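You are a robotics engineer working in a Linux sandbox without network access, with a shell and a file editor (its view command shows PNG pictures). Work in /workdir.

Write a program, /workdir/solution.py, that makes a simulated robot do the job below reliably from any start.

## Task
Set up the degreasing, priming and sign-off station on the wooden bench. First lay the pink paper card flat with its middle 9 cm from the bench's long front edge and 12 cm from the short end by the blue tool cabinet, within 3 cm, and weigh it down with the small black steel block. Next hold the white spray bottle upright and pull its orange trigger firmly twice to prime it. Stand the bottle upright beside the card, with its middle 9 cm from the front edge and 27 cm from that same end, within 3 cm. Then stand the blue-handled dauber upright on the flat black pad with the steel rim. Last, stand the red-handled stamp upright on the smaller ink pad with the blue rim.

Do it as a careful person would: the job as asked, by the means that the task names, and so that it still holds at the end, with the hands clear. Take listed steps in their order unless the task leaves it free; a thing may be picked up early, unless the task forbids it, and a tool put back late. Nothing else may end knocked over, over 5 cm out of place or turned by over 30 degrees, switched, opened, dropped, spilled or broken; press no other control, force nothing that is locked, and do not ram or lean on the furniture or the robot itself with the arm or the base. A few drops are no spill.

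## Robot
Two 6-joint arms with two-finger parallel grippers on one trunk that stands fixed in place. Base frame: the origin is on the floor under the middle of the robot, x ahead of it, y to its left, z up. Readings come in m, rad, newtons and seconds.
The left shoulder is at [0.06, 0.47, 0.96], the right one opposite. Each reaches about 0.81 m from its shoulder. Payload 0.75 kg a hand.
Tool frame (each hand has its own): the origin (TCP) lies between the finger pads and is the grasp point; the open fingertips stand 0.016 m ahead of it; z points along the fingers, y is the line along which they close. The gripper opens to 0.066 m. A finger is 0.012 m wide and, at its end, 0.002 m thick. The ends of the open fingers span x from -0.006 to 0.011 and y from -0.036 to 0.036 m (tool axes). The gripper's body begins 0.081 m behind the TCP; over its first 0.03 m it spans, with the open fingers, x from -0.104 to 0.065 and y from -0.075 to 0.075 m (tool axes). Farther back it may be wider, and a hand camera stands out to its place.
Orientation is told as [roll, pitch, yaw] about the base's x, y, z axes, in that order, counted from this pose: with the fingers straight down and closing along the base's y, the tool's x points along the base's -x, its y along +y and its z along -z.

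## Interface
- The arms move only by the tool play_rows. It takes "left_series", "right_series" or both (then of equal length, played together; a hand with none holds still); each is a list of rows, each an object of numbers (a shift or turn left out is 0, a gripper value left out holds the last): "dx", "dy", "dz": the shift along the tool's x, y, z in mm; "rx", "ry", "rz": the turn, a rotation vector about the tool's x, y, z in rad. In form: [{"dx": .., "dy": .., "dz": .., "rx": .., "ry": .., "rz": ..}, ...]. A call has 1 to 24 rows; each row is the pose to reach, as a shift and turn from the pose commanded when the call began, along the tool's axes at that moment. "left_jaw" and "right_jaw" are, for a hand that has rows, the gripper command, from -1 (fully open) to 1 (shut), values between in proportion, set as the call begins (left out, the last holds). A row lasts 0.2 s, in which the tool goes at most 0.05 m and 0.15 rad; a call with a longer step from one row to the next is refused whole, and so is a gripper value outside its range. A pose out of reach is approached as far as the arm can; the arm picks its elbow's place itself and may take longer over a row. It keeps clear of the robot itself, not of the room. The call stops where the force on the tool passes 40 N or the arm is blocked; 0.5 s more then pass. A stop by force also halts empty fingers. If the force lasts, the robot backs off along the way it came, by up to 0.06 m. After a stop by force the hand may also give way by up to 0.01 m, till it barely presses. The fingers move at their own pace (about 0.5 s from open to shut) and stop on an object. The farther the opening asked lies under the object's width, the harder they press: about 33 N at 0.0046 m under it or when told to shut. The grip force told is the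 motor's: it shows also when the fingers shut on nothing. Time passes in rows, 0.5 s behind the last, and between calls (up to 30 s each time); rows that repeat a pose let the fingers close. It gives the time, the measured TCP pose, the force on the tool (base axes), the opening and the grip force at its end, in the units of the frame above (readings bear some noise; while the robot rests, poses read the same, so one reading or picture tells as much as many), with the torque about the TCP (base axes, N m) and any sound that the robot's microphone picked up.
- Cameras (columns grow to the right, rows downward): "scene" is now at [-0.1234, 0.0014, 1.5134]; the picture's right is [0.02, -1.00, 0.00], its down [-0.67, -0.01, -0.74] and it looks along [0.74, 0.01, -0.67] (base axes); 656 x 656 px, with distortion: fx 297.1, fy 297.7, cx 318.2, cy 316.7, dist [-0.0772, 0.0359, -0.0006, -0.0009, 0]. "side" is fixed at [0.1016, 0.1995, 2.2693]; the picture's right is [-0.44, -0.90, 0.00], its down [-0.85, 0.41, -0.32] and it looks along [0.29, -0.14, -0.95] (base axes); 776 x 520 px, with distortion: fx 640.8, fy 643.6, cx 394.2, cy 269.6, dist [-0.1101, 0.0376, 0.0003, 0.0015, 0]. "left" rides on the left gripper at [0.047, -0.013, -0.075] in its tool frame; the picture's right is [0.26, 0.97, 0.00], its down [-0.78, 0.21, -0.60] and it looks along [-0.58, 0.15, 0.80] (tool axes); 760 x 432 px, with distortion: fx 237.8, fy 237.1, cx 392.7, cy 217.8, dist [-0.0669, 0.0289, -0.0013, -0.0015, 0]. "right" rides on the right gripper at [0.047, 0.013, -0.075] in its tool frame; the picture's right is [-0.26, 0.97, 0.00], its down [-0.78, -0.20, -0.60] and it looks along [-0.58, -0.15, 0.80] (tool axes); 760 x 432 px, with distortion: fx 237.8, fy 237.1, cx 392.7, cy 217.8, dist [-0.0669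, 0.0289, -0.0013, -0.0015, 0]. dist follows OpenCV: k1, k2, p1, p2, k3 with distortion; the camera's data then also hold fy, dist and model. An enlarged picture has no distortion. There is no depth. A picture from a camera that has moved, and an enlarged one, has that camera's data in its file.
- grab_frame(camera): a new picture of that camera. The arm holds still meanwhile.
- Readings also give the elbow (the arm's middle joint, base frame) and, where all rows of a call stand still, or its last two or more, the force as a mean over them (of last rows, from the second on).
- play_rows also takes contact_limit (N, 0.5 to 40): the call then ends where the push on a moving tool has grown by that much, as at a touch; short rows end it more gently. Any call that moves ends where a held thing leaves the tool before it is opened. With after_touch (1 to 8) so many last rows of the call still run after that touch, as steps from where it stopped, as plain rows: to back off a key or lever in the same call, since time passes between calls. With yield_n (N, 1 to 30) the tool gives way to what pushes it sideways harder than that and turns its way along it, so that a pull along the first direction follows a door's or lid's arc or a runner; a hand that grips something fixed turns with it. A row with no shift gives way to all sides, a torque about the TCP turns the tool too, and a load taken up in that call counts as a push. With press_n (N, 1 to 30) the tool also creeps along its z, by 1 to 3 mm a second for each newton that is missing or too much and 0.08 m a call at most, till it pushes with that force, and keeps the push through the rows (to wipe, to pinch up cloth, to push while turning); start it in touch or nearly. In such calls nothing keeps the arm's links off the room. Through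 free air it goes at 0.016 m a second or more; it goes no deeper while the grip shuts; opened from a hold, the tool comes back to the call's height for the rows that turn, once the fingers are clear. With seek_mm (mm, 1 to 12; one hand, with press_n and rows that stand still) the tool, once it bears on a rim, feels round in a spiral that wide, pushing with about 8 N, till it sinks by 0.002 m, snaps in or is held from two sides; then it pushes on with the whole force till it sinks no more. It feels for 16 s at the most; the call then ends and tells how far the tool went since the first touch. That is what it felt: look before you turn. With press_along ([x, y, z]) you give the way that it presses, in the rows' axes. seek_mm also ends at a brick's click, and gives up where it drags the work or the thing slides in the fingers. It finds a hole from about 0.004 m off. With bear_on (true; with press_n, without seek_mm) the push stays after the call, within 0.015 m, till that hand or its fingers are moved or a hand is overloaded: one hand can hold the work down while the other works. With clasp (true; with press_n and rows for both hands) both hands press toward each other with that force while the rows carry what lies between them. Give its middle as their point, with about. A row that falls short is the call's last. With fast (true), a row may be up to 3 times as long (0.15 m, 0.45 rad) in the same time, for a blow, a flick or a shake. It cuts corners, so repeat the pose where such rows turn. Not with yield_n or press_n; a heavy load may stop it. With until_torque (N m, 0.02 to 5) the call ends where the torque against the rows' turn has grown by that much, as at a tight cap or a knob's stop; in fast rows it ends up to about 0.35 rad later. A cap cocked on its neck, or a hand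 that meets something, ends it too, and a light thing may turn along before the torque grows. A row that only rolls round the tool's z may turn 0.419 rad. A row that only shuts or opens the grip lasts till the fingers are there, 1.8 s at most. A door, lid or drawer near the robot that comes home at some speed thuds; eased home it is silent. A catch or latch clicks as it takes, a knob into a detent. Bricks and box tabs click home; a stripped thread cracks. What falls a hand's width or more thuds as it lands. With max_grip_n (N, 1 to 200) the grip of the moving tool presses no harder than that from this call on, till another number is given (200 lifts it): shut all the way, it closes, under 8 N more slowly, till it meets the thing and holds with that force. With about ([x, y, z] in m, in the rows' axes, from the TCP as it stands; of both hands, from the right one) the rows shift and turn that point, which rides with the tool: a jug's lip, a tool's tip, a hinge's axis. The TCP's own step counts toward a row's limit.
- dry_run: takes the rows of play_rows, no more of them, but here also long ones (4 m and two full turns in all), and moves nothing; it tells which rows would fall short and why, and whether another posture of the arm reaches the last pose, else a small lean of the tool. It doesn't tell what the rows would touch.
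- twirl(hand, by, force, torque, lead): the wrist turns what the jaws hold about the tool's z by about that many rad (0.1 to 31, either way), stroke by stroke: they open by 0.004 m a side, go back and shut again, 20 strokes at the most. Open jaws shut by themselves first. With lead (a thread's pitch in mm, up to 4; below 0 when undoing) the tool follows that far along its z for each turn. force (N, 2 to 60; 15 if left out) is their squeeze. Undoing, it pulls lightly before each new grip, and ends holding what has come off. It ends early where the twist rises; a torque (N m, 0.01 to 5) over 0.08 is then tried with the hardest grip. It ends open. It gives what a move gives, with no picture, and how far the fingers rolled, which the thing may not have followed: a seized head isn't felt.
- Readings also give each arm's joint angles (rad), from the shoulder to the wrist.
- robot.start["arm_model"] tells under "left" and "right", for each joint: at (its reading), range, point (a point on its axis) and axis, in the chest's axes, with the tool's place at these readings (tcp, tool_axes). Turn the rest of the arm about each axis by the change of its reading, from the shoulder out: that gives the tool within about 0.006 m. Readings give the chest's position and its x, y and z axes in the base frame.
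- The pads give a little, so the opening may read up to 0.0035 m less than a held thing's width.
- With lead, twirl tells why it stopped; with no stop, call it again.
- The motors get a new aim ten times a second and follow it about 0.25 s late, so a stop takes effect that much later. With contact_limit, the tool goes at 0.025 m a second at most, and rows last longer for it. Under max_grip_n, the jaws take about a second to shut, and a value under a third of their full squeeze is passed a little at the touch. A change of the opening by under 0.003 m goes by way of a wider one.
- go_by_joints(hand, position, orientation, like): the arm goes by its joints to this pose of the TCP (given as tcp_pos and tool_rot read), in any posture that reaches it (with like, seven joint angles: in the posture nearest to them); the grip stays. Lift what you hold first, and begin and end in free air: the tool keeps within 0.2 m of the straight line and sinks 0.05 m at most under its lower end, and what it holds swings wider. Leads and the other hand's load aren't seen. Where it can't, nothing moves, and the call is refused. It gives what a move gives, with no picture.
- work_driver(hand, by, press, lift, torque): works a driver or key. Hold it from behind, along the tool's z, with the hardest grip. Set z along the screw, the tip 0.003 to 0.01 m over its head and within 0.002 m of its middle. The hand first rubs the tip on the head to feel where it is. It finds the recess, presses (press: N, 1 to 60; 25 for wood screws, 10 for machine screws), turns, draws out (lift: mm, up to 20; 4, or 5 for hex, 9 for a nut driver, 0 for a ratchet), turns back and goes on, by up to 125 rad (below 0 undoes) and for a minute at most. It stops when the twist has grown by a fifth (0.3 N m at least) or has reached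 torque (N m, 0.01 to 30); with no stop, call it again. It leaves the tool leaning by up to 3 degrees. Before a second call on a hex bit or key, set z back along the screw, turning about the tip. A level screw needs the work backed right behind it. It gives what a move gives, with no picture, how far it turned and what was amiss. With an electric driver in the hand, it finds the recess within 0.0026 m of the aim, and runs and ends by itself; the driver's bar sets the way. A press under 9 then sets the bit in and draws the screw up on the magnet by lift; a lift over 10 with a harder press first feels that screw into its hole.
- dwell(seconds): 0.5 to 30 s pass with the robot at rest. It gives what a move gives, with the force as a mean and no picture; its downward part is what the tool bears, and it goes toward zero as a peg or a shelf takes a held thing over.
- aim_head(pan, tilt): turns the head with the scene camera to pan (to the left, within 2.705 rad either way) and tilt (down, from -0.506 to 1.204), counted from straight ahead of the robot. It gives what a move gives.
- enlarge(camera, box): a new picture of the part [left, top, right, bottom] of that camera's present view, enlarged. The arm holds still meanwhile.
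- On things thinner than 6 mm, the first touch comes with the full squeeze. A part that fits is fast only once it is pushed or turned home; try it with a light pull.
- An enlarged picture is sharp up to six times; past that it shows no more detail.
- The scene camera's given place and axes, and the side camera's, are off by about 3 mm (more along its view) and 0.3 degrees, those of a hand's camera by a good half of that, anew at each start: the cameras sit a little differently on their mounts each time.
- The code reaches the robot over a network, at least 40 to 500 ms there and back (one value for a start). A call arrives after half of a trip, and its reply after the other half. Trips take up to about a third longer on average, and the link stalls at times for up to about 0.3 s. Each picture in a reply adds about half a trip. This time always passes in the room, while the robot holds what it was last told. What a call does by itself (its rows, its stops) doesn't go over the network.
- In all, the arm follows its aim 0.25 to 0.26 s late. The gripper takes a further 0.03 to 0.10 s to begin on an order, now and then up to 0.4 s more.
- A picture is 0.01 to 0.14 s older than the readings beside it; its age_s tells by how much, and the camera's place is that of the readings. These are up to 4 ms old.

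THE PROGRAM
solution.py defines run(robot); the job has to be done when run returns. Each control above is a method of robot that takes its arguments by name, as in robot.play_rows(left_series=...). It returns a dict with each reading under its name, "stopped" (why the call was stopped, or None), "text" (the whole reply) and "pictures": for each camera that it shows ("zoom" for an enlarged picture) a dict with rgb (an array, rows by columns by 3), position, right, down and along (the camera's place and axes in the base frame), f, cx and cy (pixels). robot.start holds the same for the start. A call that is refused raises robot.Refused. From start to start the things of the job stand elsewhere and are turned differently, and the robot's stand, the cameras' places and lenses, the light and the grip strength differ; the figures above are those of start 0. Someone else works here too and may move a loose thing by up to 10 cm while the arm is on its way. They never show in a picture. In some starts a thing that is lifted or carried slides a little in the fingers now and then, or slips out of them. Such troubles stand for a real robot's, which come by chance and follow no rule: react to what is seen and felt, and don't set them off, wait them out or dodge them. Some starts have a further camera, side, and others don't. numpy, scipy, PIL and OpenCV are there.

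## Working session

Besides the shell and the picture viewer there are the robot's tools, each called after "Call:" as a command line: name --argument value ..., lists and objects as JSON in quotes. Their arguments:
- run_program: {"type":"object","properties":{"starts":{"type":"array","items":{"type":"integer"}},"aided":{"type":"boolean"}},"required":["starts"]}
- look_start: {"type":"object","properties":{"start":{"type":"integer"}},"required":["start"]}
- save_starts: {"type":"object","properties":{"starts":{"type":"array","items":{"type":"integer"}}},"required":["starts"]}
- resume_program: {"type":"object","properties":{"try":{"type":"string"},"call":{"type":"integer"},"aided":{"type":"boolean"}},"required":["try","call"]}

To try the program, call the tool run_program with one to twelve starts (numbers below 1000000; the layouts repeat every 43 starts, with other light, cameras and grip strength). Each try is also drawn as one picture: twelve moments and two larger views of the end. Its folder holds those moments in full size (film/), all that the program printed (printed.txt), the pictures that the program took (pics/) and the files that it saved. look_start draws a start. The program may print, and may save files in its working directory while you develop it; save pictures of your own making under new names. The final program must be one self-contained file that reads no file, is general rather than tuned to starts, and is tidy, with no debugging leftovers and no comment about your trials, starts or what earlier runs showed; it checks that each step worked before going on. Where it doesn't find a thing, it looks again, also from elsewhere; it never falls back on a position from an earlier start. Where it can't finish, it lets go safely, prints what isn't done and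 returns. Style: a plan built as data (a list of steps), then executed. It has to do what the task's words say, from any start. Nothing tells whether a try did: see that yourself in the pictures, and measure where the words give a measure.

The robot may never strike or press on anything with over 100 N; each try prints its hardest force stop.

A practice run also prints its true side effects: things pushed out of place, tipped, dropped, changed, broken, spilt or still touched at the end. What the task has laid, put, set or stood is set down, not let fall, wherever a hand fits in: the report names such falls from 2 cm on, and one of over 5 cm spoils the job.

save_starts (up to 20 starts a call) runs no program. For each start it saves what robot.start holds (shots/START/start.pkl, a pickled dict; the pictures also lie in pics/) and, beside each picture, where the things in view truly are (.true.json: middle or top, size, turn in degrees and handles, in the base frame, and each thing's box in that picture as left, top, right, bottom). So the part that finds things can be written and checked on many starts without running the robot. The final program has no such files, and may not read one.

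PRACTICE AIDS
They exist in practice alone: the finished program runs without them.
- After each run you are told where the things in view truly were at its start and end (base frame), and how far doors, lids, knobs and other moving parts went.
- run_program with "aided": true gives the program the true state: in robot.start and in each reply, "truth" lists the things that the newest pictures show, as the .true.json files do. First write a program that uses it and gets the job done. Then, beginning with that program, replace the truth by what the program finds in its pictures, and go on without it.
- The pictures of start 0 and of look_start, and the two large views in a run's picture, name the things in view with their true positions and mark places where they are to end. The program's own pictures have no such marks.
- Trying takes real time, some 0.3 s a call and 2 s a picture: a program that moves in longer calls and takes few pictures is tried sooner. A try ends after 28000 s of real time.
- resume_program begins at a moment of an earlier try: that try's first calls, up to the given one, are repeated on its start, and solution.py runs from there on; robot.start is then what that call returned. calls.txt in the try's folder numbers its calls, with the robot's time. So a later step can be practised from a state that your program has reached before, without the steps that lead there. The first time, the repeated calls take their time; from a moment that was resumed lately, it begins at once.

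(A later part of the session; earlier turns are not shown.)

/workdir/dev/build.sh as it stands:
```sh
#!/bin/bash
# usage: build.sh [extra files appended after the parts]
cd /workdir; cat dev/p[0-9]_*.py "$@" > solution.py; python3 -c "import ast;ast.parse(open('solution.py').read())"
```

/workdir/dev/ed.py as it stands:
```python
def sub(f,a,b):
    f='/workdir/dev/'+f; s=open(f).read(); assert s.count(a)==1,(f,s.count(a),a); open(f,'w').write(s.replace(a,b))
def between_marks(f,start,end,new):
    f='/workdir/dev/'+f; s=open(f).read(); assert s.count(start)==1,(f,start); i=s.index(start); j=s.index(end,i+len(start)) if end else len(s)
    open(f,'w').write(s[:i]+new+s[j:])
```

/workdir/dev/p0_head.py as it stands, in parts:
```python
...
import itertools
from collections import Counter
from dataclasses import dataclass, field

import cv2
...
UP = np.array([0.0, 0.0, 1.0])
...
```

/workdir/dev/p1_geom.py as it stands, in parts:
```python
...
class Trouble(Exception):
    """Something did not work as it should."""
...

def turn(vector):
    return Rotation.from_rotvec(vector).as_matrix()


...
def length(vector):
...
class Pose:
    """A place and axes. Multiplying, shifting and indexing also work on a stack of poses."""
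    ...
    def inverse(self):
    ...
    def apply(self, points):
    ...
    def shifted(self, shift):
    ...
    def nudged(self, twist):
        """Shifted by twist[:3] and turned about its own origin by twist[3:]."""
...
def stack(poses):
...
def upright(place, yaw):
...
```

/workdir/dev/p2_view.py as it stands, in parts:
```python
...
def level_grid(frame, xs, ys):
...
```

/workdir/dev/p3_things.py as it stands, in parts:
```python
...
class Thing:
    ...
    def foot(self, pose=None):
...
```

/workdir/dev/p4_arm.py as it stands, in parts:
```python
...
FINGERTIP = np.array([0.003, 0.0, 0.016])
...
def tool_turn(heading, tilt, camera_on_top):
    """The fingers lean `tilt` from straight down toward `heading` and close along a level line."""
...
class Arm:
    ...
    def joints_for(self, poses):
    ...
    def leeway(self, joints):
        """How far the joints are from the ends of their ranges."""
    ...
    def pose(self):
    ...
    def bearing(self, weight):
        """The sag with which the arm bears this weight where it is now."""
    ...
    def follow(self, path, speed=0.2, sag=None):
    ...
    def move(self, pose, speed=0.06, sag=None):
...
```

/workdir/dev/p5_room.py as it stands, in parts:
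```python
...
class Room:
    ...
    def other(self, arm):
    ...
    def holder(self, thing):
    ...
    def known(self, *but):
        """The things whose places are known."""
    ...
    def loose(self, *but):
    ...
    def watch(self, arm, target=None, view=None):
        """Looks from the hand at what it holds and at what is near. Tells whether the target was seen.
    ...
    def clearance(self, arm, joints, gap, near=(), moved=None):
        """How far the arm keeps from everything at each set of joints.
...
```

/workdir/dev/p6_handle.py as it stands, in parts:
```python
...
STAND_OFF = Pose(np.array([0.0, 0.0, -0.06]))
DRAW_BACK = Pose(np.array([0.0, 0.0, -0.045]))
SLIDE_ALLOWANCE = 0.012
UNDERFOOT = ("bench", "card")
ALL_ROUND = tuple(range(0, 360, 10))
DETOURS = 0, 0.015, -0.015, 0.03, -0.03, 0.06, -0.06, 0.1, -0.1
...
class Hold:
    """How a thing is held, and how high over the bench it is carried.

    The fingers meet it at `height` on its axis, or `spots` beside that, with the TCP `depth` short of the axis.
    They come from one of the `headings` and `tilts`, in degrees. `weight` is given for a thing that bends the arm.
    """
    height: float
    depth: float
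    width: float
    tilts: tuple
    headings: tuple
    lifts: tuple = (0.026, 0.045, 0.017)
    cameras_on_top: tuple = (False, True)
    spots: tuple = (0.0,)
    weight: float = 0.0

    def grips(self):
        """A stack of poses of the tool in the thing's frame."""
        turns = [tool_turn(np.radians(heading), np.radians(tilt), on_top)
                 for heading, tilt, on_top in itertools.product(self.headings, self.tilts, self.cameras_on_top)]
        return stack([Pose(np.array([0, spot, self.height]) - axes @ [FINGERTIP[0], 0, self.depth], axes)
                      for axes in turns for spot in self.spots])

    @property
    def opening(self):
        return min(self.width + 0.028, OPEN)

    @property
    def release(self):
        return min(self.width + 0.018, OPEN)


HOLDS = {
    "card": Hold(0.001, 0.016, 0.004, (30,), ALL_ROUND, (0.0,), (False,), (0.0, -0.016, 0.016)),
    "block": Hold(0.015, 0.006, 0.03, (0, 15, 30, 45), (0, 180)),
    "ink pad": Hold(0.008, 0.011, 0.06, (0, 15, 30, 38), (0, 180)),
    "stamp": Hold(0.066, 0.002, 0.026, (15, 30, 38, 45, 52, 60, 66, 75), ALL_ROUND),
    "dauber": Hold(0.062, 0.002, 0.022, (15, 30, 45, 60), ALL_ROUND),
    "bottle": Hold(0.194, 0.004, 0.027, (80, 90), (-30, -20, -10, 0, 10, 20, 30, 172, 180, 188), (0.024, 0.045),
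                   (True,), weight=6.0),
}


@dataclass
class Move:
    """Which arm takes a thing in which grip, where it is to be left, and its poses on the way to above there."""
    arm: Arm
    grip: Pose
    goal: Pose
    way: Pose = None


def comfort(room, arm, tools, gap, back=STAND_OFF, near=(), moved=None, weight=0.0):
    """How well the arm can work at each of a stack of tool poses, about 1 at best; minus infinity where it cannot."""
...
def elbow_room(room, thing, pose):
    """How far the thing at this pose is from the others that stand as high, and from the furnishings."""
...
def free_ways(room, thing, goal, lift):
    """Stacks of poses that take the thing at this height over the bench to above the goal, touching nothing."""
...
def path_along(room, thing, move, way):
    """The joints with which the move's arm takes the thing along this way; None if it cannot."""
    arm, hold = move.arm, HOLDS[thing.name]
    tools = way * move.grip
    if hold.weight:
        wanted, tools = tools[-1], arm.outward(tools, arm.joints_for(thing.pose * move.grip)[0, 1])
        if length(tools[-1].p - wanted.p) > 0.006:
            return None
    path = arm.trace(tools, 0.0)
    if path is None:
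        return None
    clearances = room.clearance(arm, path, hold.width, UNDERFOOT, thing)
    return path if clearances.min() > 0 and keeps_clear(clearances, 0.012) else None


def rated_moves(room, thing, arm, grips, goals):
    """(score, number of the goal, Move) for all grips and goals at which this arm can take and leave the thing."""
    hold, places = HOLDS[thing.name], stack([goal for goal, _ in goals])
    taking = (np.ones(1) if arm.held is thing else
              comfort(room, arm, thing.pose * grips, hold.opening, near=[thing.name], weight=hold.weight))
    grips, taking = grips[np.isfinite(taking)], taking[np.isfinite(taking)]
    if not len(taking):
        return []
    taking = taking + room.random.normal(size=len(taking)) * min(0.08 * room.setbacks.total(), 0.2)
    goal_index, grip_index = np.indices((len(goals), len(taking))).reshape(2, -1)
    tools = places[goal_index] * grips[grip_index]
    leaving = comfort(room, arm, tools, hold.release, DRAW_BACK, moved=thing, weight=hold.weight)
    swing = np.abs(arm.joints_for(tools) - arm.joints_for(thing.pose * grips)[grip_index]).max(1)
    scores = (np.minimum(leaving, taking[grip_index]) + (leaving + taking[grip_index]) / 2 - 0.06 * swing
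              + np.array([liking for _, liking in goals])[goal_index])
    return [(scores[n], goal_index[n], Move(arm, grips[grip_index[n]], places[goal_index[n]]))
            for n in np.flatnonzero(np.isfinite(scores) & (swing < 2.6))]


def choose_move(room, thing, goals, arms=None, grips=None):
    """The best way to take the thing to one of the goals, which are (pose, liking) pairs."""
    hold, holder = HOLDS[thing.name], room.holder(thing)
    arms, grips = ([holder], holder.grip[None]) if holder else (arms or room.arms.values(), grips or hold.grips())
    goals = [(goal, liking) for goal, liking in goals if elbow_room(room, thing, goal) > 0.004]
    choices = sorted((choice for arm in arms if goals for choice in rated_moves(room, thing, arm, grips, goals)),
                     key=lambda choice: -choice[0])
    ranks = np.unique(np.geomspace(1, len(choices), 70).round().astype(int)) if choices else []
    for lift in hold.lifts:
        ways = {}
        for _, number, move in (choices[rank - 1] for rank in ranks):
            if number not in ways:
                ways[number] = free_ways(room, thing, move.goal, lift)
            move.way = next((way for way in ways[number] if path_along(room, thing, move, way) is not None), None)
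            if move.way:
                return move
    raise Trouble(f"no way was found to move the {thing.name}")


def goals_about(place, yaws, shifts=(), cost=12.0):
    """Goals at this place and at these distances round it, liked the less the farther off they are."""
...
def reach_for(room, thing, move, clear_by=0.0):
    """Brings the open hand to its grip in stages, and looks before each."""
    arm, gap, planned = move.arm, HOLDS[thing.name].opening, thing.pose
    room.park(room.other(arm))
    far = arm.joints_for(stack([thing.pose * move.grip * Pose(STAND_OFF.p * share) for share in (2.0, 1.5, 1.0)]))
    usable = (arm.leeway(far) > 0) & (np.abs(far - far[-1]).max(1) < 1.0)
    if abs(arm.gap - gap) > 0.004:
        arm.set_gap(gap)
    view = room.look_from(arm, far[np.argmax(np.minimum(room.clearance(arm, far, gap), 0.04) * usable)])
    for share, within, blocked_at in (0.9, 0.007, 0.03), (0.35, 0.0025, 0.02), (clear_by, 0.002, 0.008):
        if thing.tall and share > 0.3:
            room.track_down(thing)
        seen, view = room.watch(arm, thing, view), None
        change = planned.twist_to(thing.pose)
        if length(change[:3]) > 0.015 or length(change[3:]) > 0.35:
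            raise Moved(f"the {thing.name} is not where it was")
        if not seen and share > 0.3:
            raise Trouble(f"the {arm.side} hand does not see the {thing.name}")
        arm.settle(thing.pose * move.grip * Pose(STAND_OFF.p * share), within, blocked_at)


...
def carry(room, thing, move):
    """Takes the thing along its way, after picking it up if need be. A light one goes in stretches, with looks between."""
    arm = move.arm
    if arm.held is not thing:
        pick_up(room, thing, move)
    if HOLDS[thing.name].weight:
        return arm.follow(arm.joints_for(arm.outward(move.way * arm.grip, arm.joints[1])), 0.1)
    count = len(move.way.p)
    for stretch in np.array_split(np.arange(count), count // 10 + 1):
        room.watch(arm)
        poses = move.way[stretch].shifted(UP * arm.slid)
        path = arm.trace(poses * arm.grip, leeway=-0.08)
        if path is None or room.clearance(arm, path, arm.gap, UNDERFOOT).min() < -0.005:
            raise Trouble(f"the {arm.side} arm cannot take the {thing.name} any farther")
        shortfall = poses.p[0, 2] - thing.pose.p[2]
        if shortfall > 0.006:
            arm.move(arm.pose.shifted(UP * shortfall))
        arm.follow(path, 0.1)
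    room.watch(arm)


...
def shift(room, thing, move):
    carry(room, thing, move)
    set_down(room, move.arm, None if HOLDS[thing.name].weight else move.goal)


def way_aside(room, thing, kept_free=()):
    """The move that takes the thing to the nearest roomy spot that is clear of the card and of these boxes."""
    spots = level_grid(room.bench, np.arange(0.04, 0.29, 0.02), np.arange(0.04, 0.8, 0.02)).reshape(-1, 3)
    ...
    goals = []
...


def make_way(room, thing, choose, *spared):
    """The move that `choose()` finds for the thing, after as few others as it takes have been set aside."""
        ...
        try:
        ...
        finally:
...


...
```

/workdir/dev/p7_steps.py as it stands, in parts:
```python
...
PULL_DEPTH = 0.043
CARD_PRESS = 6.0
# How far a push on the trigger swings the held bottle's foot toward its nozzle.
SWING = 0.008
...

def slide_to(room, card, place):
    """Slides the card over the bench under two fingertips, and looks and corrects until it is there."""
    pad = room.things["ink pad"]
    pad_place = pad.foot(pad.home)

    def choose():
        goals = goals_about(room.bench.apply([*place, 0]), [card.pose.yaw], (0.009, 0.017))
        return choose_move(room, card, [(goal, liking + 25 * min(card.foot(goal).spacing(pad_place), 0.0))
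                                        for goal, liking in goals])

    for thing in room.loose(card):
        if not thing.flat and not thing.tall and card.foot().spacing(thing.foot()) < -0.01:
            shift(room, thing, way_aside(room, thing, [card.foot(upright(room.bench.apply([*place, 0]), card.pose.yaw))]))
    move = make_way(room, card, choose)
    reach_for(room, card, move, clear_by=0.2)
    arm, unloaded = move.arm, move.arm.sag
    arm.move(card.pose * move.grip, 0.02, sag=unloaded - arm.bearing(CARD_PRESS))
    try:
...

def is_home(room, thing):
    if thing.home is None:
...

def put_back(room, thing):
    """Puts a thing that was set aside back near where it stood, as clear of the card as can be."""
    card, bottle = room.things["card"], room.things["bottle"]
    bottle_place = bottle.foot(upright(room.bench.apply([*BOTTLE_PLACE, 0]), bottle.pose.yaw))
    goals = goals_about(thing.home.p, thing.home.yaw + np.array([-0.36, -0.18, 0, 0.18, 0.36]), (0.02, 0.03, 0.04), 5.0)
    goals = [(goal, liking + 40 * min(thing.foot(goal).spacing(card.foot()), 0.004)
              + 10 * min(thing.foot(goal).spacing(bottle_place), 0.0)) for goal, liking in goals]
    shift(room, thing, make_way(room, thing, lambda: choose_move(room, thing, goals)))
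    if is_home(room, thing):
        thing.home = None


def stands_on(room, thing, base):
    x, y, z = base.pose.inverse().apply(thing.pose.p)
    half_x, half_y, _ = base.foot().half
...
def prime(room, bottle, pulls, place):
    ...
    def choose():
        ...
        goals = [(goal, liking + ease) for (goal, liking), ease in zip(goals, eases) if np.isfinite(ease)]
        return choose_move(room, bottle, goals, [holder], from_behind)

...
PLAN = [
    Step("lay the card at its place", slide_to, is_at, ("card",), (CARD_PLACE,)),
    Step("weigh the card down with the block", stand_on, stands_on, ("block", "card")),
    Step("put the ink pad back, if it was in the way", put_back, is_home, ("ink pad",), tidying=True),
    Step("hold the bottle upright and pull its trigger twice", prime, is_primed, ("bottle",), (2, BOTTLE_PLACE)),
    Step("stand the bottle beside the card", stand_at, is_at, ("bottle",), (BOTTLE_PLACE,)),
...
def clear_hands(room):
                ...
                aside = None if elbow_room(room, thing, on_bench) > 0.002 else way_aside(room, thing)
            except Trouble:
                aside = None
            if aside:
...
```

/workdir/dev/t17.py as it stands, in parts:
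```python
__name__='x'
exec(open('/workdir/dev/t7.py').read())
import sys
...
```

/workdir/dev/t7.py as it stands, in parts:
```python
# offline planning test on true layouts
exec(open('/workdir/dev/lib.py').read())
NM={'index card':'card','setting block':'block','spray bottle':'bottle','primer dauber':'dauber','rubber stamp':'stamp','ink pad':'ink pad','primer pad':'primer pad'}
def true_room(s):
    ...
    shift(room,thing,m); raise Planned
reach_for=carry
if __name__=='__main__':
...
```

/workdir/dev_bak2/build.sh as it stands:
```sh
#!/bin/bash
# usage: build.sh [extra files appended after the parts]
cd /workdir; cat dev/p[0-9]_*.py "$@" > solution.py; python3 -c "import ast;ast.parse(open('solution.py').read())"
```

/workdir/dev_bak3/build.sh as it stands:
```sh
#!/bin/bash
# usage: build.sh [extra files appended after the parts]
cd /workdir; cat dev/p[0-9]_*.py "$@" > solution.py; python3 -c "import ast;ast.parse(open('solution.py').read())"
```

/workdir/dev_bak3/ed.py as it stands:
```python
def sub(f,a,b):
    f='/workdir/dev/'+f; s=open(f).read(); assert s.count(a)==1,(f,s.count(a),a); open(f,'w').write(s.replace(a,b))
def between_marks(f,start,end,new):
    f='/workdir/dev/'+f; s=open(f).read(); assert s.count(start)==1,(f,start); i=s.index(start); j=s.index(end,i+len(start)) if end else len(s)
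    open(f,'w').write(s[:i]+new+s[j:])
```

View /workdir/m.png

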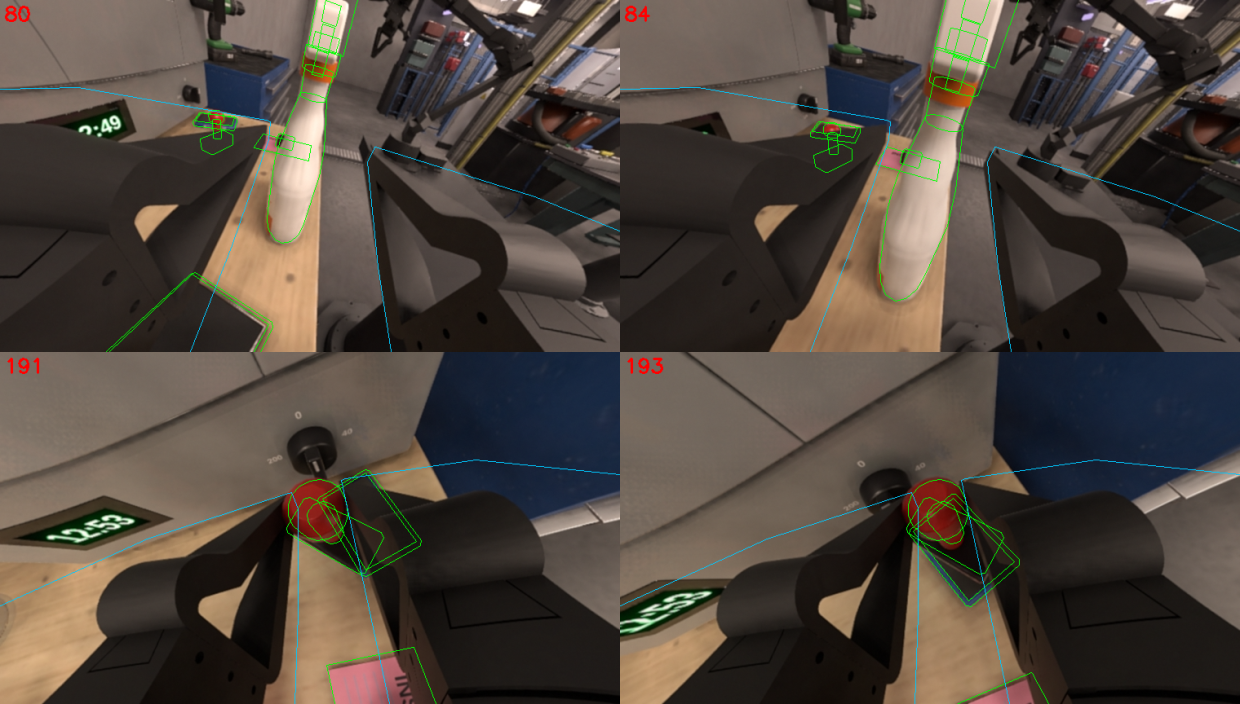

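```bash
cd /workdir; cp -r dev dev_bak4; python3 - <<'E'
exec(open('/workdir/dev/ed.py').read())
sub('p1_geom.py','''def turn(vector):''','''class NoWay(Trouble):
    """No arm can do this as things stand."""


def turn(vector):''')
f='p6_handle.py'
sub(f,'''    The fingers meet it at `height` on its axis, or `spots` beside that, with the TCP `depth` short of the axis.
    They come from one of the `headings` and `tilts`, in degrees. `weight` is given for a thing that bends the arm.
''','''    The fingers meet it at `height` over one of the `spots` of its foot, with the TCP `depth` short of that point.
    They come from one of the `headings` and `tilts`, in degrees. `weight` is given for a thing that bends the arm.
''')
sub(f,'    spots: tuple = (0.0,)\n','    spots: tuple = ((0.0, 0.0),)\n')
sub(f,'Pose(np.array([0, spot, self.height]) - axes @ [FINGERTIP[0], 0, self.depth], axes)','Pose(np.array([*spot, self.height]) - axes @ self.contact, axes)')
sub(f,'''    @property
    def opening(self):''','''    @property
    def contact(self):
        return np.array([FINGERTIP[0], 0.0, self.depth])

    @property
    def opening(self):''')
sub(f,'''    "card": Hold(0.001, 0.016, 0.004, (30,), ALL_ROUND, (0.0,), (False,), (0.0, -0.016, 0.016)),
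''','')
sub(f,'''    "ink pad": Hold(0.008, 0.011, 0.06, (0, 15, 30, 38), (0, 180)),''','''    "ink pad": Hold(0.008, 0.011, 0.06, (0, 15, 30, 38), (0, 180), spots=((0, 0), (-0.02, 0), (0.02, 0))),''')
sub(f,'''                   (True,), weight=6.0),
}
''','''                   (True,), weight=6.0),
}
# How a flat thing is dragged under the fingertips.
DRAGS = {
    "card": Hold(0.001, 0.016, 0.004, (30,), ALL_ROUND, (0.0,), (False,), ((0, 0), (0, -0.016), (0, 0.016))),
    "ink pad": Hold(0.013, 0.016, 0.004, (30, 45), ALL_ROUND, (0.0,)),
}
''')
sub(f,'''    arm: Arm
    grip: Pose
''','''    arm: Arm
    hold: Hold
    grip: Pose
''')
sub(f,'''    arm, hold = move.arm, HOLDS[thing.name]
    tools = way * move.grip''','''    arm, hold = move.arm, move.hold
    tools = way * move.grip''')
sub(f,'def rated_moves(room, thing, arm, grips, goals):','def rated_moves(room, thing, arm, hold, grips, goals):')
sub(f,'    hold, places = HOLDS[thing.name], stack([goal for goal, _ in goals])\n','    places = stack([goal for goal, _ in goals])\n')
sub(f,'''    taking = taking + room.random.normal(size=len(taking)) * min(0.08 * room.setbacks.total(), 0.2)
''','''    off_centre = length((grips * Pose(hold.contact)).p[:, :2])
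    taking = taking - 3 * off_centre + room.random.normal(size=len(taking)) * min(0.08 * room.setbacks.total(), 0.2)
''')
sub(f,'Move(arm, grips[grip_index[n]]','Move(arm, hold, grips[grip_index[n]]')
sub(f,'def choose_move(room, thing, goals, arms=None, grips=None):','def choose_move(room, thing, goals, holds=HOLDS, arms=None, grips=None):')
sub(f,'    hold, holder = HOLDS[thing.name], room.holder(thing)\n','    hold, holder = holds[thing.name], room.holder(thing)\n')
sub(f,'rated_moves(room, thing, arm, grips, goals)),','rated_moves(room, thing, arm, hold, grips, goals)),')
s=open('/workdir/dev/'+f).read().replace('raise Trouble(f"no way was found to move','raise NoWay(f"no way was found to move'); open('/workdir/dev/'+f,'w').write(s)
sub(f,'arm, gap, planned = move.arm, HOLDS[thing.name].opening, thing.pose','arm, gap, planned = move.arm, move.hold.opening, thing.pose')
sub(f,'        if not seen and share > 0.3:\n','        if not seen and not thing.tall and share > 0.3:\n')
sub(f,'''    arm, hold = move.arm, HOLDS[thing.name]
    reach_for''','''    arm, hold = move.arm, move.hold
    reach_for''')
sub(f,'    if HOLDS[thing.name].weight:\n        return','    if move.hold.weight:\n        return')
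sub(f,'None if HOLDS[thing.name].weight else move.goal)','None if move.hold.weight else move.goal)')
between_marks(f,'def way_aside(','def make_way(','''def drag(room, thing, move):
    """Slides a flat thing over the bench under two fingertips, and looks and corrects until it is at the goal."""
    reach_for(room, thing, move, clear_by=0.2)
    arm, unloaded = move.arm, move.arm.sag
    arm.move(thing.pose * move.grip, 0.02, sag=unloaded - arm.bearing(DRAG_PRESS))
    try:
        for _ in range(4):
            move.grip = thing.pose.inverse() * arm.pose
            on_top = (np.abs(move.grip.apply(FINGERTIP)) < thing.foot().half - 0.004)[:2].all()
            if length(thing.pose.p - move.goal.p) < 0.004 or not on_top:
                break
            ways = free_ways(room, thing, upright(move.goal.p, thing.pose.yaw), 0.0)
            path = next((path for way in ways if (path := path_along(room, thing, move, way)) is not None), None)
            if path is None:
                break
            arm.follow(path, 0.05)
            thing.pose = upright([*(arm.pose * move.grip.inverse()).p[:2], thing.pose.p[2]], thing.pose.yaw)
            if not room.watch(arm, thing):
                break
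    finally:
        arm.move(arm.pose.shifted(UP * 0.004), sag=unloaded)
        arm.move(arm.pose.shifted(UP * 0.045))
    if not room.watch(arm, thing):
        raise Trouble(f"the {thing.name} is not to be seen")


def spare_spots(room, thing, kept_free=()):
    """The best goals for the thing that are roomy, near, easy to grip it at, and clear of the card and these boxes."""
    spots = level_grid(room.bench, np.arange(0.04, 0.29, 0.02), np.arange(0.04, 0.8, 0.02)).reshape(-1, 3)
    kept_free = [*kept_free, *(other.foot() for other in room.known(thing) if other.name == "card")]
    hold, goals = HOLDS[thing.name], []
    for place in spots[length(spots - thing.pose.p) < 0.3]:
        goal = upright(place, thing.pose.yaw)
        spacing = min([elbow_room(room, thing, goal), *map(thing.foot(goal).spacing, kept_free)])
        if spacing > 0.015 and room.bench.inverse().apply(goal.apply(thing.points))[:, :2].min() > 0.0:
            stretch = min(length(place - arm.shoulder) for arm in room.arms.values())
            goals.append((goal, 15 * min(spacing, 0.04) - 3 * length(place - thing.pose.p) - 3 * max(stretch, 0.55)))
    grips = hold.grips()
    in_reach = ((goal, liking) for goal, liking in sorted(goals, key=lambda goal: -goal[1])
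                if any(comfort(room, arm, goal * grips, hold.opening, moved=thing).max() > 0 for arm in room.arms.values()))
    return list(itertools.islice(in_reach, 16))


def way_aside(room, thing, kept_free=()):
    goals = spare_spots(room, thing, kept_free)
    goals += [(goal.nudged(np.r_[0, 0, 0, UP * angle]), liking - 0.1) for goal, liking in goals for angle in (-0.5, 0.5)]
    return choose_move(room, thing, goals)


''')
sub(f,'        except Trouble:\n            continue','        except NoWay:\n            continue')
sub(f,'SLIDE_ALLOWANCE = 0.012\n','SLIDE_ALLOWANCE = 0.012\nDRAG_PRESS = 6.0\n')
f='p7_steps.py'
sub(f,'CARD_PRESS = 6.0\n','')
between_marks(f,'def slide_to(','def is_home(','''def slide_to(room, card, place):
    """Slides the card to the place, as clear of the ink pad's own place as can be."""
    pad, middle = room.things["ink pad"], room.bench.apply([*place, 0])
    pad_place = pad.foot(pad.home)

    def choose():
        goals = [(goal, liking + 25 * min(card.foot(goal).spacing(pad_place), 0.0))
                 for goal, liking in goals_about(middle, [card.pose.yaw], (0.009, 0.017))]
        return choose_move(room, card, goals, DRAGS)

    for thing in room.loose(card):
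        if not thing.flat and not thing.tall and card.foot().spacing(thing.foot()) < -0.01:
            shift(room, thing, way_aside(room, thing, [card.foot(upright(middle, card.pose.yaw))]))
    drag(room, card, make_way(room, card, choose))


''')
sub(f,'''    """Puts a thing that was set aside back near where it stood, as clear of the card as can be."""
''','''    """Puts a thing that was set aside back near where it stood, as clear of the card as can be.

    If it cannot be gripped where it lies, it is first dragged to where it can.
    """
''')
sub(f,'''    shift(room, thing, make_way(room, thing, lambda: choose_move(room, thing, goals)))
    if is_home''','''    try:
        shift(room, thing, make_way(room, thing, lambda: choose_move(room, thing, goals)))
    except NoWay:
        if any(arm.held for arm in room.arms.values()):
            raise
        drag(room, thing, choose_move(room, thing, spare_spots(room, thing), DRAGS))
    if is_home''')
sub(f,'choose_move(room, bottle, goals, [holder], from_behind)','choose_move(room, bottle, goals, arms=[holder], grips=from_behind)')
sub(f,'            except Trouble:\n                aside = None','            except NoWay:\n                aside = None')
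E
cat > dev/t18.py <<'E'
__name__='x'
exec(open('/workdir/dev/t7.py').read())
def drag(room,thing,m): out.append('DRAG'); shift(room,thing,m)
rng=np.random.default_rng(0)
for s in (6,5,4,21,38,41):
  res=[]
  for trial in range(8):
    room=true_room(s); T=room.things; B=room.bench; out=[]; pad=T['ink pad']
    if trial==0:
        for step in PLAN[:2]: step.do(room,*[T[n] for n in step.names],*step.details); room.finished.append(T[step.names[0]])
        saved={n:(t.pose,t.home) for n,t in T.items()}; print(s,' | '.join(out)); out=[]
    for n,t in T.items(): t.pose,t.home=saved[n]
    room.finished=[T['card'],T['block']]
    p=pad.pose.shifted(0.095*turn(UP*trial*np.pi/4)[:,0])
    if elbow_room(room,pad,p)<0.003 or pad.foot(p).spacing(T['card'].foot())<0: continue
    pad.pose=p; t0=time.time()
    try:
        for _ in range(4):
            if is_home(room,pad): break
            put_back(room,pad)
    except Trouble as e: out.append('TROUBLE')
    print('   ',(B.inverse().apply(p.p)*1000).round()[:2],is_home(room,pad),' | '.join(out),round(time.time()-t0))
E
python3 dev/t18.py
```

```text
6 ink  r h40 t30b (220,200) | DRAG | card r h20 t30b (90,103) | bloc r h0 t0b (101,92)
    [220. 295.] False TROUBLE 2
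    [153. 267.] True ink  r h11 t38T (98,175) 0
    [125. 200.] True ink  r h11 t30T (98,175) 0
5 ink  r h73 t15T (200,80) | DRAG | card r h10 t30b (73,120) | bloc r h0 t0b (57,120)
    [267. 147.] True stam r h36 t60T (260,40) | DRAG | ink  r h-6 t30T (240,160) | ink  r h44 t38T (160,115) 3
    [200. 175.] True ink  r h44 t30T (160,115) 1
    [133.  13.] True ink  r h44 t38T (160,115) 1
    [200. -15.] True ink  r h44 t15T (160,115) 1Traceback (most recent call last):
  File "/workdir/dev/t18.py", line 10, in <module>
    for step in PLAN[:2]: step.do(room,*[T[n] for n in step.names],*step.details); room.finished.append(T[step.names[0]])
                          ~~~~~~~^^^^^^^^^^^^^^^^^^^^^^^^^^^^^^^^^^^^^^^^^^^^^^^^
  File "/workdir/dev/p7_steps.py", line 30, in slide_to
    drag(room, card, make_way(room, card, choose))
                     ~~~~~~~~^^^^^^^^^^^^^^^^^^^^
  File "/workdir/dev/p6_handle.py", line 349, in make_way
    shift(room, blocker, way_aside(room, blocker, kept_free))
                         ~~~~~~~~~^^^^^^^^^^^^^^^^^^^^^^^^^^
  File "/workdir/dev/p6_handle.py", line 328, in way_aside
    return choose_move(room, thing, goals)
  File "/workdir/dev/p6_handle.py", line 180, in choose_move
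    raise NoWay(f"no way was found to move the {thing.name}")
x.NoWay: no way was found to move the ink pad
```

```bash
cd /workdir; python3 - <<'E'
exec(open('/workdir/dev/ed.py').read())
f='p6_handle.py'
between_marks(f,'def spare_spots(','def make_way(','''def way_aside(room, thing, kept_free=(), holds=HOLDS):
    """The move to a near and roomy spot where the thing can be gripped again, clear of the card and of these boxes."""
    spots = level_grid(room.bench, np.arange(0.04, 0.29, 0.02), np.arange(0.04, 0.8, 0.02)).reshape(-1, 3)
    kept_free = [*kept_free, *(other.foot() for other in room.known(thing) if other.name == "card")]
    hold, goals = HOLDS[thing.name], []
    for place in spots[length(spots - thing.pose.p) < 0.3]:
        goal = upright(place, thing.pose.yaw)
        spacing = min([elbow_room(room, thing, goal), *map(thing.foot(goal).spacing, kept_free)])
        if spacing > 0.015 and room.bench.inverse().apply(goal.apply(thing.points))[:, :2].min() > 0.0:
            stretch = min(length(place - arm.shoulder) for arm in room.arms.values())
            goals.append((goal, 15 * min(spacing, 0.04) - 3 * length(place - thing.pose.p) - 3 * max(stretch, 0.55)))
    grips = hold.grips()
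    goals = ((goal, liking) for goal, liking in sorted(goals, key=lambda goal: -goal[1])
             if any(comfort(room, arm, goal * grips, hold.opening, moved=thing).max() > 0 for arm in room.arms.values()))
    angles = (0.0, -0.5, 0.5) if holds is HOLDS else (0.0,)
    while batch := list(itertools.islice(goals, 12)):
        with suppress(NoWay):
            return choose_move(room, thing, [(goal.nudged(np.r_[0, 0, 0, UP * angle]), liking - 0.2 * abs(angle))
                                             for goal, liking in batch for angle in angles], holds)
    raise NoWay(f"no spot was found to set the {thing.name} aside")


''')
sub('p0_head.py','from collections import Counter\n','from collections import Counter\nfrom contextlib import suppress\n')
sub('p7_steps.py','drag(room, thing, choose_move(room, thing, spare_spots(room, thing), DRAGS))','drag(room, thing, way_aside(room, thing, holds=DRAGS))')
E
python3 dev/t18.py; cat > dev/t19.py <<'E'
__name__='x'
exec(open('/workdir/dev/t7.py').read())
room=true_room(6); T=room.things; B=room.bench
pad=T['ink pad']; pad.home=pad.pose
T['card'].pose=upright(B.apply([.09,.103,0]),0); T['block'].pose=upright(B.apply([.104,.092,.001]),0.5)
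pad.pose=upright([.593,-.004,.9],np.radians(-169))
arm=room.arms['right']
for tilt in (30,38,45,52):
  for top in (0,1):
    row=[]
    for hd in range(0,110,15):
        axes=tool_turn(np.radians(hd),np.radians(tilt),top); tool=Pose(pad.pose.p+[0,0,.013]-axes@[FINGERTIP[0],0,0.016],axes)
        at=arm.joints_for(tool); bf=arm.joints_for(tool*STAND_OFF)
        row.append(f"{min(arm.leeway(at)[0],arm.leeway(bf)[0]):5.2f}/{min(room.clearance(arm,at,0.032,('ink pad',*UNDERFOOT))[0],room.clearance(arm,bf,0.032,('ink pad',))[0])*1000:3.0f}")
    print(tilt,top,' '.join(row))
E
python3 dev/t19.py
```

```text
6 ink  r h40 t30b (220,200) | DRAG | card r h20 t30b (90,103) | bloc r h0 t0b (101,92)
    [220. 295.] True DRAG | ink  r h61 t45T (240,240) | ink  r h11 t38T (98,175) 4
    [153. 267.] True ink  r h11 t38T (98,175) 0
    [125. 200.] True ink  r h11 t30T (98,175) 0
5 ink  r h73 t15T (200,80) | DRAG | card r h10 t30b (73,120) | bloc r h0 t0b (57,120)
    [267. 147.] True stam r h36 t60T (260,40) | DRAG | ink  r h-6 t30T (240,160) | ink  r h44 t38T (160,115) 3
    [200. 175.] True ink  r h44 t30T (160,115) 1
    [133.  13.] True ink  r h44 t38T (160,115) 1
    [200. -15.] True ink  r h44 t15T (160,115) 1
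30 0 -0.30/ -2 -0.30/ -0 -0.30/  8 -0.30/ 24 -0.30/ 46 -0.30/ 47 -0.30/ 43 -0.30/ 39
30 1 -0.30/ -4 -0.30/ -4 -0.30/  4 -0.30/ 20 -0.30/ 36 -0.30/ 32 -0.30/ 27 -0.30/  9
38 0 -0.30/-22 -0.30/-14  0.09/  4  0.13/ 25 -0.01/ 42 -0.30/ 39 -0.30/ 28 -0.30/ 15
38 1 -0.30/-22 -0.08/-15  0.13/  4 -0.07/ 25  0.09/ 25 -0.30/ 27 -0.30/  5 -0.30/-15
45 0 -0.30/-25  0.20/-12  0.30/ 10  0.32/ 29  0.26/ 29 -0.00/ 29 -0.30/  8 -0.30/ -4
45 1 -0.30/-28  0.23/-12  0.23/  9 -0.03/  9  0.28/  9  0.07/  9 -0.30/-17 -0.30/-37
52 0  0.01/-30  0.28/ -9  0.20/ 15  0.12/ 17  0.33/ 17  0.20/ 17 -0.30/ -4 -0.30/-11
52 1  0.07/-30  0.29/-11  0.18/-11  0.06/-11  0.32/-11  0.21/-11 -0.30/-29 -0.30/-39Traceback (most recent call last):
  File "/workdir/dev/t18.py", line 10, in <module>
    for step in PLAN[:2]: step.do(room,*[T[n] for n in step.names],*step.details); room.finished.append(T[step.names[0]])
                          ~~~~~~~^^^^^^^^^^^^^^^^^^^^^^^^^^^^^^^^^^^^^^^^^^^^^^^^
  File "/workdir/dev/p7_steps.py", line 30, in slide_to
    drag(room, card, make_way(room, card, choose))
                     ~~~~~~~~^^^^^^^^^^^^^^^^^^^^
  File "/workdir/dev/p6_handle.py", line 348, in make_way
    shift(room, blocker, way_aside(room, blocker, kept_free))
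                         ~~~~~~~~~^^^^^^^^^^^^^^^^^^^^^^^^^^
  File "/workdir/dev/p6_handle.py", line 327, in way_aside
    raise NoWay(f"no spot was found to set the {thing.name} aside")
x.NoWay: no spot was found to set the ink pad aside
```

```bash
cd /workdir; python3 - <<'E'
exec(open('/workdir/dev/ed.py').read())
f='p6_handle.py'
between_marks(f,'    hold, goals = HOLDS[thing.name], []\n','    raise NoWay(f"no spot','''    angles, goals = (0.0, -0.5, 0.5) if holds is HOLDS else (0.0,), []
    for place, angle in itertools.product(spots[length(spots - thing.pose.p) < 0.3], angles):
        goal = upright(place, thing.pose.yaw + angle)
        spacing = min([elbow_room(room, thing, goal), *map(thing.foot(goal).spacing, kept_free)])
        if spacing > 0.015 and room.bench.inverse().apply(goal.apply(thing.points))[:, :2].min() > 0.0:
            stretch = max(min(length(place - arm.shoulder) for arm in room.arms.values()), 0.55)
            effort = length(place - thing.pose.p) + stretch + 0.03 * abs(angle)
            goals.append((goal, 15 * min(spacing, 0.04) - 3 * effort))
    grips, gap = HOLDS[thing.name].grips(), HOLDS[thing.name].opening
    in_reach = ((goal, liking) for goal, liking in sorted(goals, key=lambda goal: -goal[1])
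                if any(comfort(room, arm, goal * grips, gap, moved=thing).max() > 0 for arm in room.arms.values()))
    while batch := list(itertools.islice(in_reach, 40)):
        with suppress(NoWay):
            return choose_move(room, thing, batch, holds)
''')
E
sed -i 's/^reach_for=carry/def drag(room,thing,m): shift(room,thing,m)/' dev/t7.py; python3 dev/t18.py; (python3 dev/t7.py $(seq 0 2 42) > /tmp/a.txt & python3 dev/t7.py $(seq 1 2 42) > /tmp/b.txt; wait); sort -n /tmp/a.txt /tmp/b.txt | sed 's/ r h/ rh/g; s/ l h/ lh/g' | grep -v "^[0-9]* [0-9]s card [^|]*| bloc [^|]*| bott [^|]*| daub [^|]*| stam [^|]*$" | cut -c1-230
```

```text
6 ink  r h40 t30b (220,200) | DRAG | card r h20 t30b (90,103) | bloc r h0 t0b (101,92)
    [220. 295.] False TROUBLE 7
    [153. 267.] True ink  r h11 t38T (98,175) 0
    [125. 200.] True ink  r h11 t30T (98,175) 1
5 ink  r h73 t30T (200,60) | DRAG | card r h10 t30b (73,120) | bloc r h0 t0b (57,120)
    [267. 127.] True DRAG | ink  r h-7 t30T (220,160) | ink  r h73 t38T (160,115) 3
    [200. 155.] True ink  r h73 t30T (160,115) 1
    [133.  -7.] True ink  r h73 t30T (160,115) 1
    [200. -35.] True ink  r h73 t30b (160,115) 1
4 ink  r h102 t30T (200,60) | DRAG | card r h20 t30b (73,120) | bloc r h0 t30T (57,120)
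    [267. 127.] True DRAG | ink  r h3 t30T (220,140) | ink  r h73 t38T (158,113) 2
    [200. 155.] True ink  r h73 t38T (158,113) 1
    [133.  -7.] True ink  r h73 t30T (158,113) 1
    [200. -35.] True ink  r h73 t30b (158,113) 1
21 ink  r h8 t15T (160,40) | DRAG | card r h40 t30b (90,137) | bloc r h-12 t30T (90,153)
    [255.  40.] True ink  r h8 t30T (78,65) 1
    [65. 40.] True ink  r h0 t0b (78,65) 1
    [ 93. -27.] True ink  r h0 t0b (78,65) 1
    [160. -55.] True ink  r h0 t0b (78,65) 1
    [227. -27.] True ink  r h8 t15b (78,65) 1
38 ink  r h17 t30T (240,200) | DRAG | card r h30 t30b (84,126) | bloc r h0 t30T (72,115)
    [240. 295.] False TROUBLE 4
    [173. 267.] True DRAG | ink  r h57 t30T (160,260) | ink  r h17 t38T (112,190) 3
    [240. 105.] True stam r h-54 t45T (140,40) | DRAG | ink  r h7 t30T (240,120) | ink  r h17 t30b (112,190) 7
41 ink  r h12 t15b (240,220) L45 | DRAG | card r h10 t30b (90,103) | bloc r h0 t0b (90,87)
    [240. 315.] False TROUBLE 2
    [145. 220.] True ink  r h41 t30b (91,169) 0
3 12s stam rh-50 t38T (140,40) | card rh0 t30b (90,120) | bloc rh0 t0b (90,120) | bott lh-90 t90T (90,278) | daub lh55 t45T (33,572) | stam rh-10 t45T (260,118)
4 6s ink  rh102 t30T (200,60) | card rh20 t30b (73,120) | bloc rh0 t30T (57,120) | ink  rh73 t30T (158,113) | overlap -10 | bott lh-60 t90T (90,278) | daub lh56 t45T (130,576) | stam rh32 t52T (158,113)
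5 8s ink  rh73 t30T (200,60) | card rh10 t30b (73,120) | bloc rh0 t0b (57,120) | ink  rh73 t30T (160,115) | overlap -11 | bott lh-60 t90T (80,288) | daub lh9 t45T (110,610) | stam rh36 t60T (160,115)
6 7s ink  rh40 t30b (220,200) | card rh20 t30b (90,103) | bloc rh0 t0b (101,92) | ink  rh11 t30T (98,175) | overlap -9 | bott lh-90 t90T (90,278) | daub lh75 t45T (94,584) | stam rh51 t52T (98,175)
8 8s stam rh-25 t52T (220,40) | card rh70 t30b (90,120) | bloc rh0 t0b (90,120) | bott lh-60 t90T (42,370) | bott rh82 t90T (90,270) | daub lh-71 t45T (92,602) | stam rh55 t60T (253,216)
9 10s stam rh-51 t52T (200,180) | card rh-20 t30b (84,126) | bloc rh0 t0b (84,126) | bott lh-90 t90T (64,369) | bott rh92 t90T (90,270) | daub lh60 t45T (71,587) | stam rh58 t45T (178,42)
10 10s stam rh104 t38T (160,40) | card rh20 t30b (90,120) | bloc rh0 t15T (90,120) | bott lh-90 t90T (90,278) | daub lh9 t30T (52,535) | stam rh-5 t45T (234,111)
11 8s stam rh-44 t45T (140,40) | card rh-30 t30b (90,120) | bloc rh-0 t30T (90,120) | bott lh-70 t90T (90,278) | daub lh2 t30T (80,571) | stam rh66 t60T (272,175)
12 6s ink  rh-6 t15b (200,240) | card rh-10 t30b (73,120) | bloc rh-73 t15T (73,120) | ink  rh-6 t15b (183,162) | overlap 2 | bott lh-70 t90T (80,288) | daub lh40 t45T (128,512) | stam rh31 t45T (183,162)
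13 13s stam rh-40 t52T (220,80) | card rh30 t30b (90,120) | bloc rh62 t15T (90,120) | bott lh-70 t90T (86,340) | bott rh82 t90T (90,270) | daub lh62 t30T (48,671) | stam rh30 t45T (283,258)
14 11s stam rh-40 t45T (180,40) | card rh40 t30b (90,120) | bloc rh-23 t15T (90,120) | bott lh-90 t90T (90,278) | daub lh58 t45T (111,507) | stam rh70 t66T (273,84)
15 10s stam rh46 t30T (200,40) | card rh20 t30b (90,120) | bloc rh0 t0b (90,120) | bott lh-70 t90T (80,288) | daub lh6 t30T (99,676) | stam rh56 t60T (259,235)
18 7s card rh-20 t30b (90,120) | bloc rh-89 t30T (90,120) | bott lh-70 t90T (99,365) | bott rh82 t90T (90,270) | daub lh-5 t30T (84,504) | stam rh-2 t38T (277,138)
21 8s ink  rh8 t15T (160,40) | card rh40 t30b (90,137) | bloc rh-12 t30T (90,153) | ink  rh8 t30T (78,65) | overlap 2 | bott lh-90 t90T (90,278) | daub lh58 t45T (132,670) | stam rh39 t45T (78,65)
22 8s stam rh-38 t45T (200,40) | card rh10 t30b (90,120) | bloc rh-5 t30T (90,120) | bott lh-60 t90T (80,288) | daub lh57 t45T (116,521) | stam rh-8 t52T (267,104)
25 3s card rh50 t30b (81,120) | bloc rh62 t30T (81,120) | bott lh-80 t90T (76,357) | bott rh82 t90T (90,270) | daub lh35 t60T (39,474) | stam rh64 t38T (258,258)
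26 13s stam rh-49 t45T (140,40) | card rh-50 t30b (90,120) | bloc rh0 t15T (90,120) | bott lh-90 t90T (90,278) | daub lh45 t45T (79,530) | stam rh-39 t52T (268,113)
27 11s stam rh86 t52T (200,40) | card rh10 t30b (90,120) | bloc rh-0 t15T (90,120) | bott lh-90 t90T (90,278) | daub lh-68 t30T (133,467) | stam rh37 t60T (234,208)
31 12s stam rh-29 t52T (200,40) | card rh10 t30b (90,120) | bloc rh31 t15T (90,120) | bott lh-80 t90T (50,331) | bott rh90 t90T (90,270) | daub lh40 t60T (112,528) | stam rh61 t52T (236,252)
32 11s stam rh-40 t45T (200,40) | card rh20 t30b (90,120) | bloc rh-17 t15T (90,120) | bott lh-90 t90T (90,278) | daub lh30 t15T (58,604) | stam rh59 t52T (257,181)
35 11s stam rh-41 t38T (200,40) | card rh20 t30b (90,120) | bloc rh0 t15T (90,120) | bott lh-90 t90T (90,278) | daub lh74 t45T (115,496) | stam rh49 t52T (214,168)
38 5s ink  rh17 t30T (240,200) | card rh30 t30b (84,126) | bloc rh0 t30T (72,115) | ink  rh17 t30T (112,190) | overlap -7 | bott lh-70 t90T (80,288) | daub lh-74 t45T (83,518) | stam rh36 t38T (112,190)
39 12s stam rh-51 t38T (200,40) | card rh-0 t30b (90,120) | bloc rh0 t0b (90,120) | bott lh-70 t90T (80,288) | daub lh-87 t45T (39,592) | stam rh-1 t52T (277,102)
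41 10s ink  rh12 t15b (240,220) L45 | card rh10 t30b (90,103) | bloc rh0 t0b (90,87) | ink  rh41 t15b (91,169) | overlap -3 | bott lh-90 t90T (90,278) | daub lh28 t15T (93,567) | stam rh55 t38T (91,169)
```

```bash
cd /workdir; python3 - <<'E'
exec(open('/workdir/dev/ed.py').read())
f='p6_handle.py'
sub(f,'0.004, (30, 45), ALL_ROUND, (0.0,)),','0.004, (30, 43), ALL_ROUND, (0.0,), spots=((0, 0), (-0.02, 0), (0.02, 0))),')
sub(f,'[:, :2].min() > 0.0:','[:, :2].min() > 0.012:')
E
python3 dev/t18.py | grep -A1 "^6\|^38\|^41"
```

```text
6 ink  r h40 t30b (220,200) | DRAG | card r h20 t30b (90,103) | bloc r h0 t0b (101,92)
    [220. 295.] True DRAG | ink  r h31 t43T (100,240) | ink  r h11 t30T (98,175) 3
--
38 ink  r h17 t30T (240,200) | DRAG | card r h30 t30b (84,126) | bloc r h0 t30T (72,115)
    [240. 295.] False TROUBLE 3
--
41 ink  r h12 t15b (240,220) L45 | DRAG | card r h10 t30b (90,103) | bloc r h0 t0b (90,87)
    [240. 315.] True DRAG | ink  r h81 t30b (200,240) | ink  r h41 t38b (91,169) 3
```

```bash
cd /workdir; bash dev/build.sh dev/dbg.py
```

```text
(no output)
```

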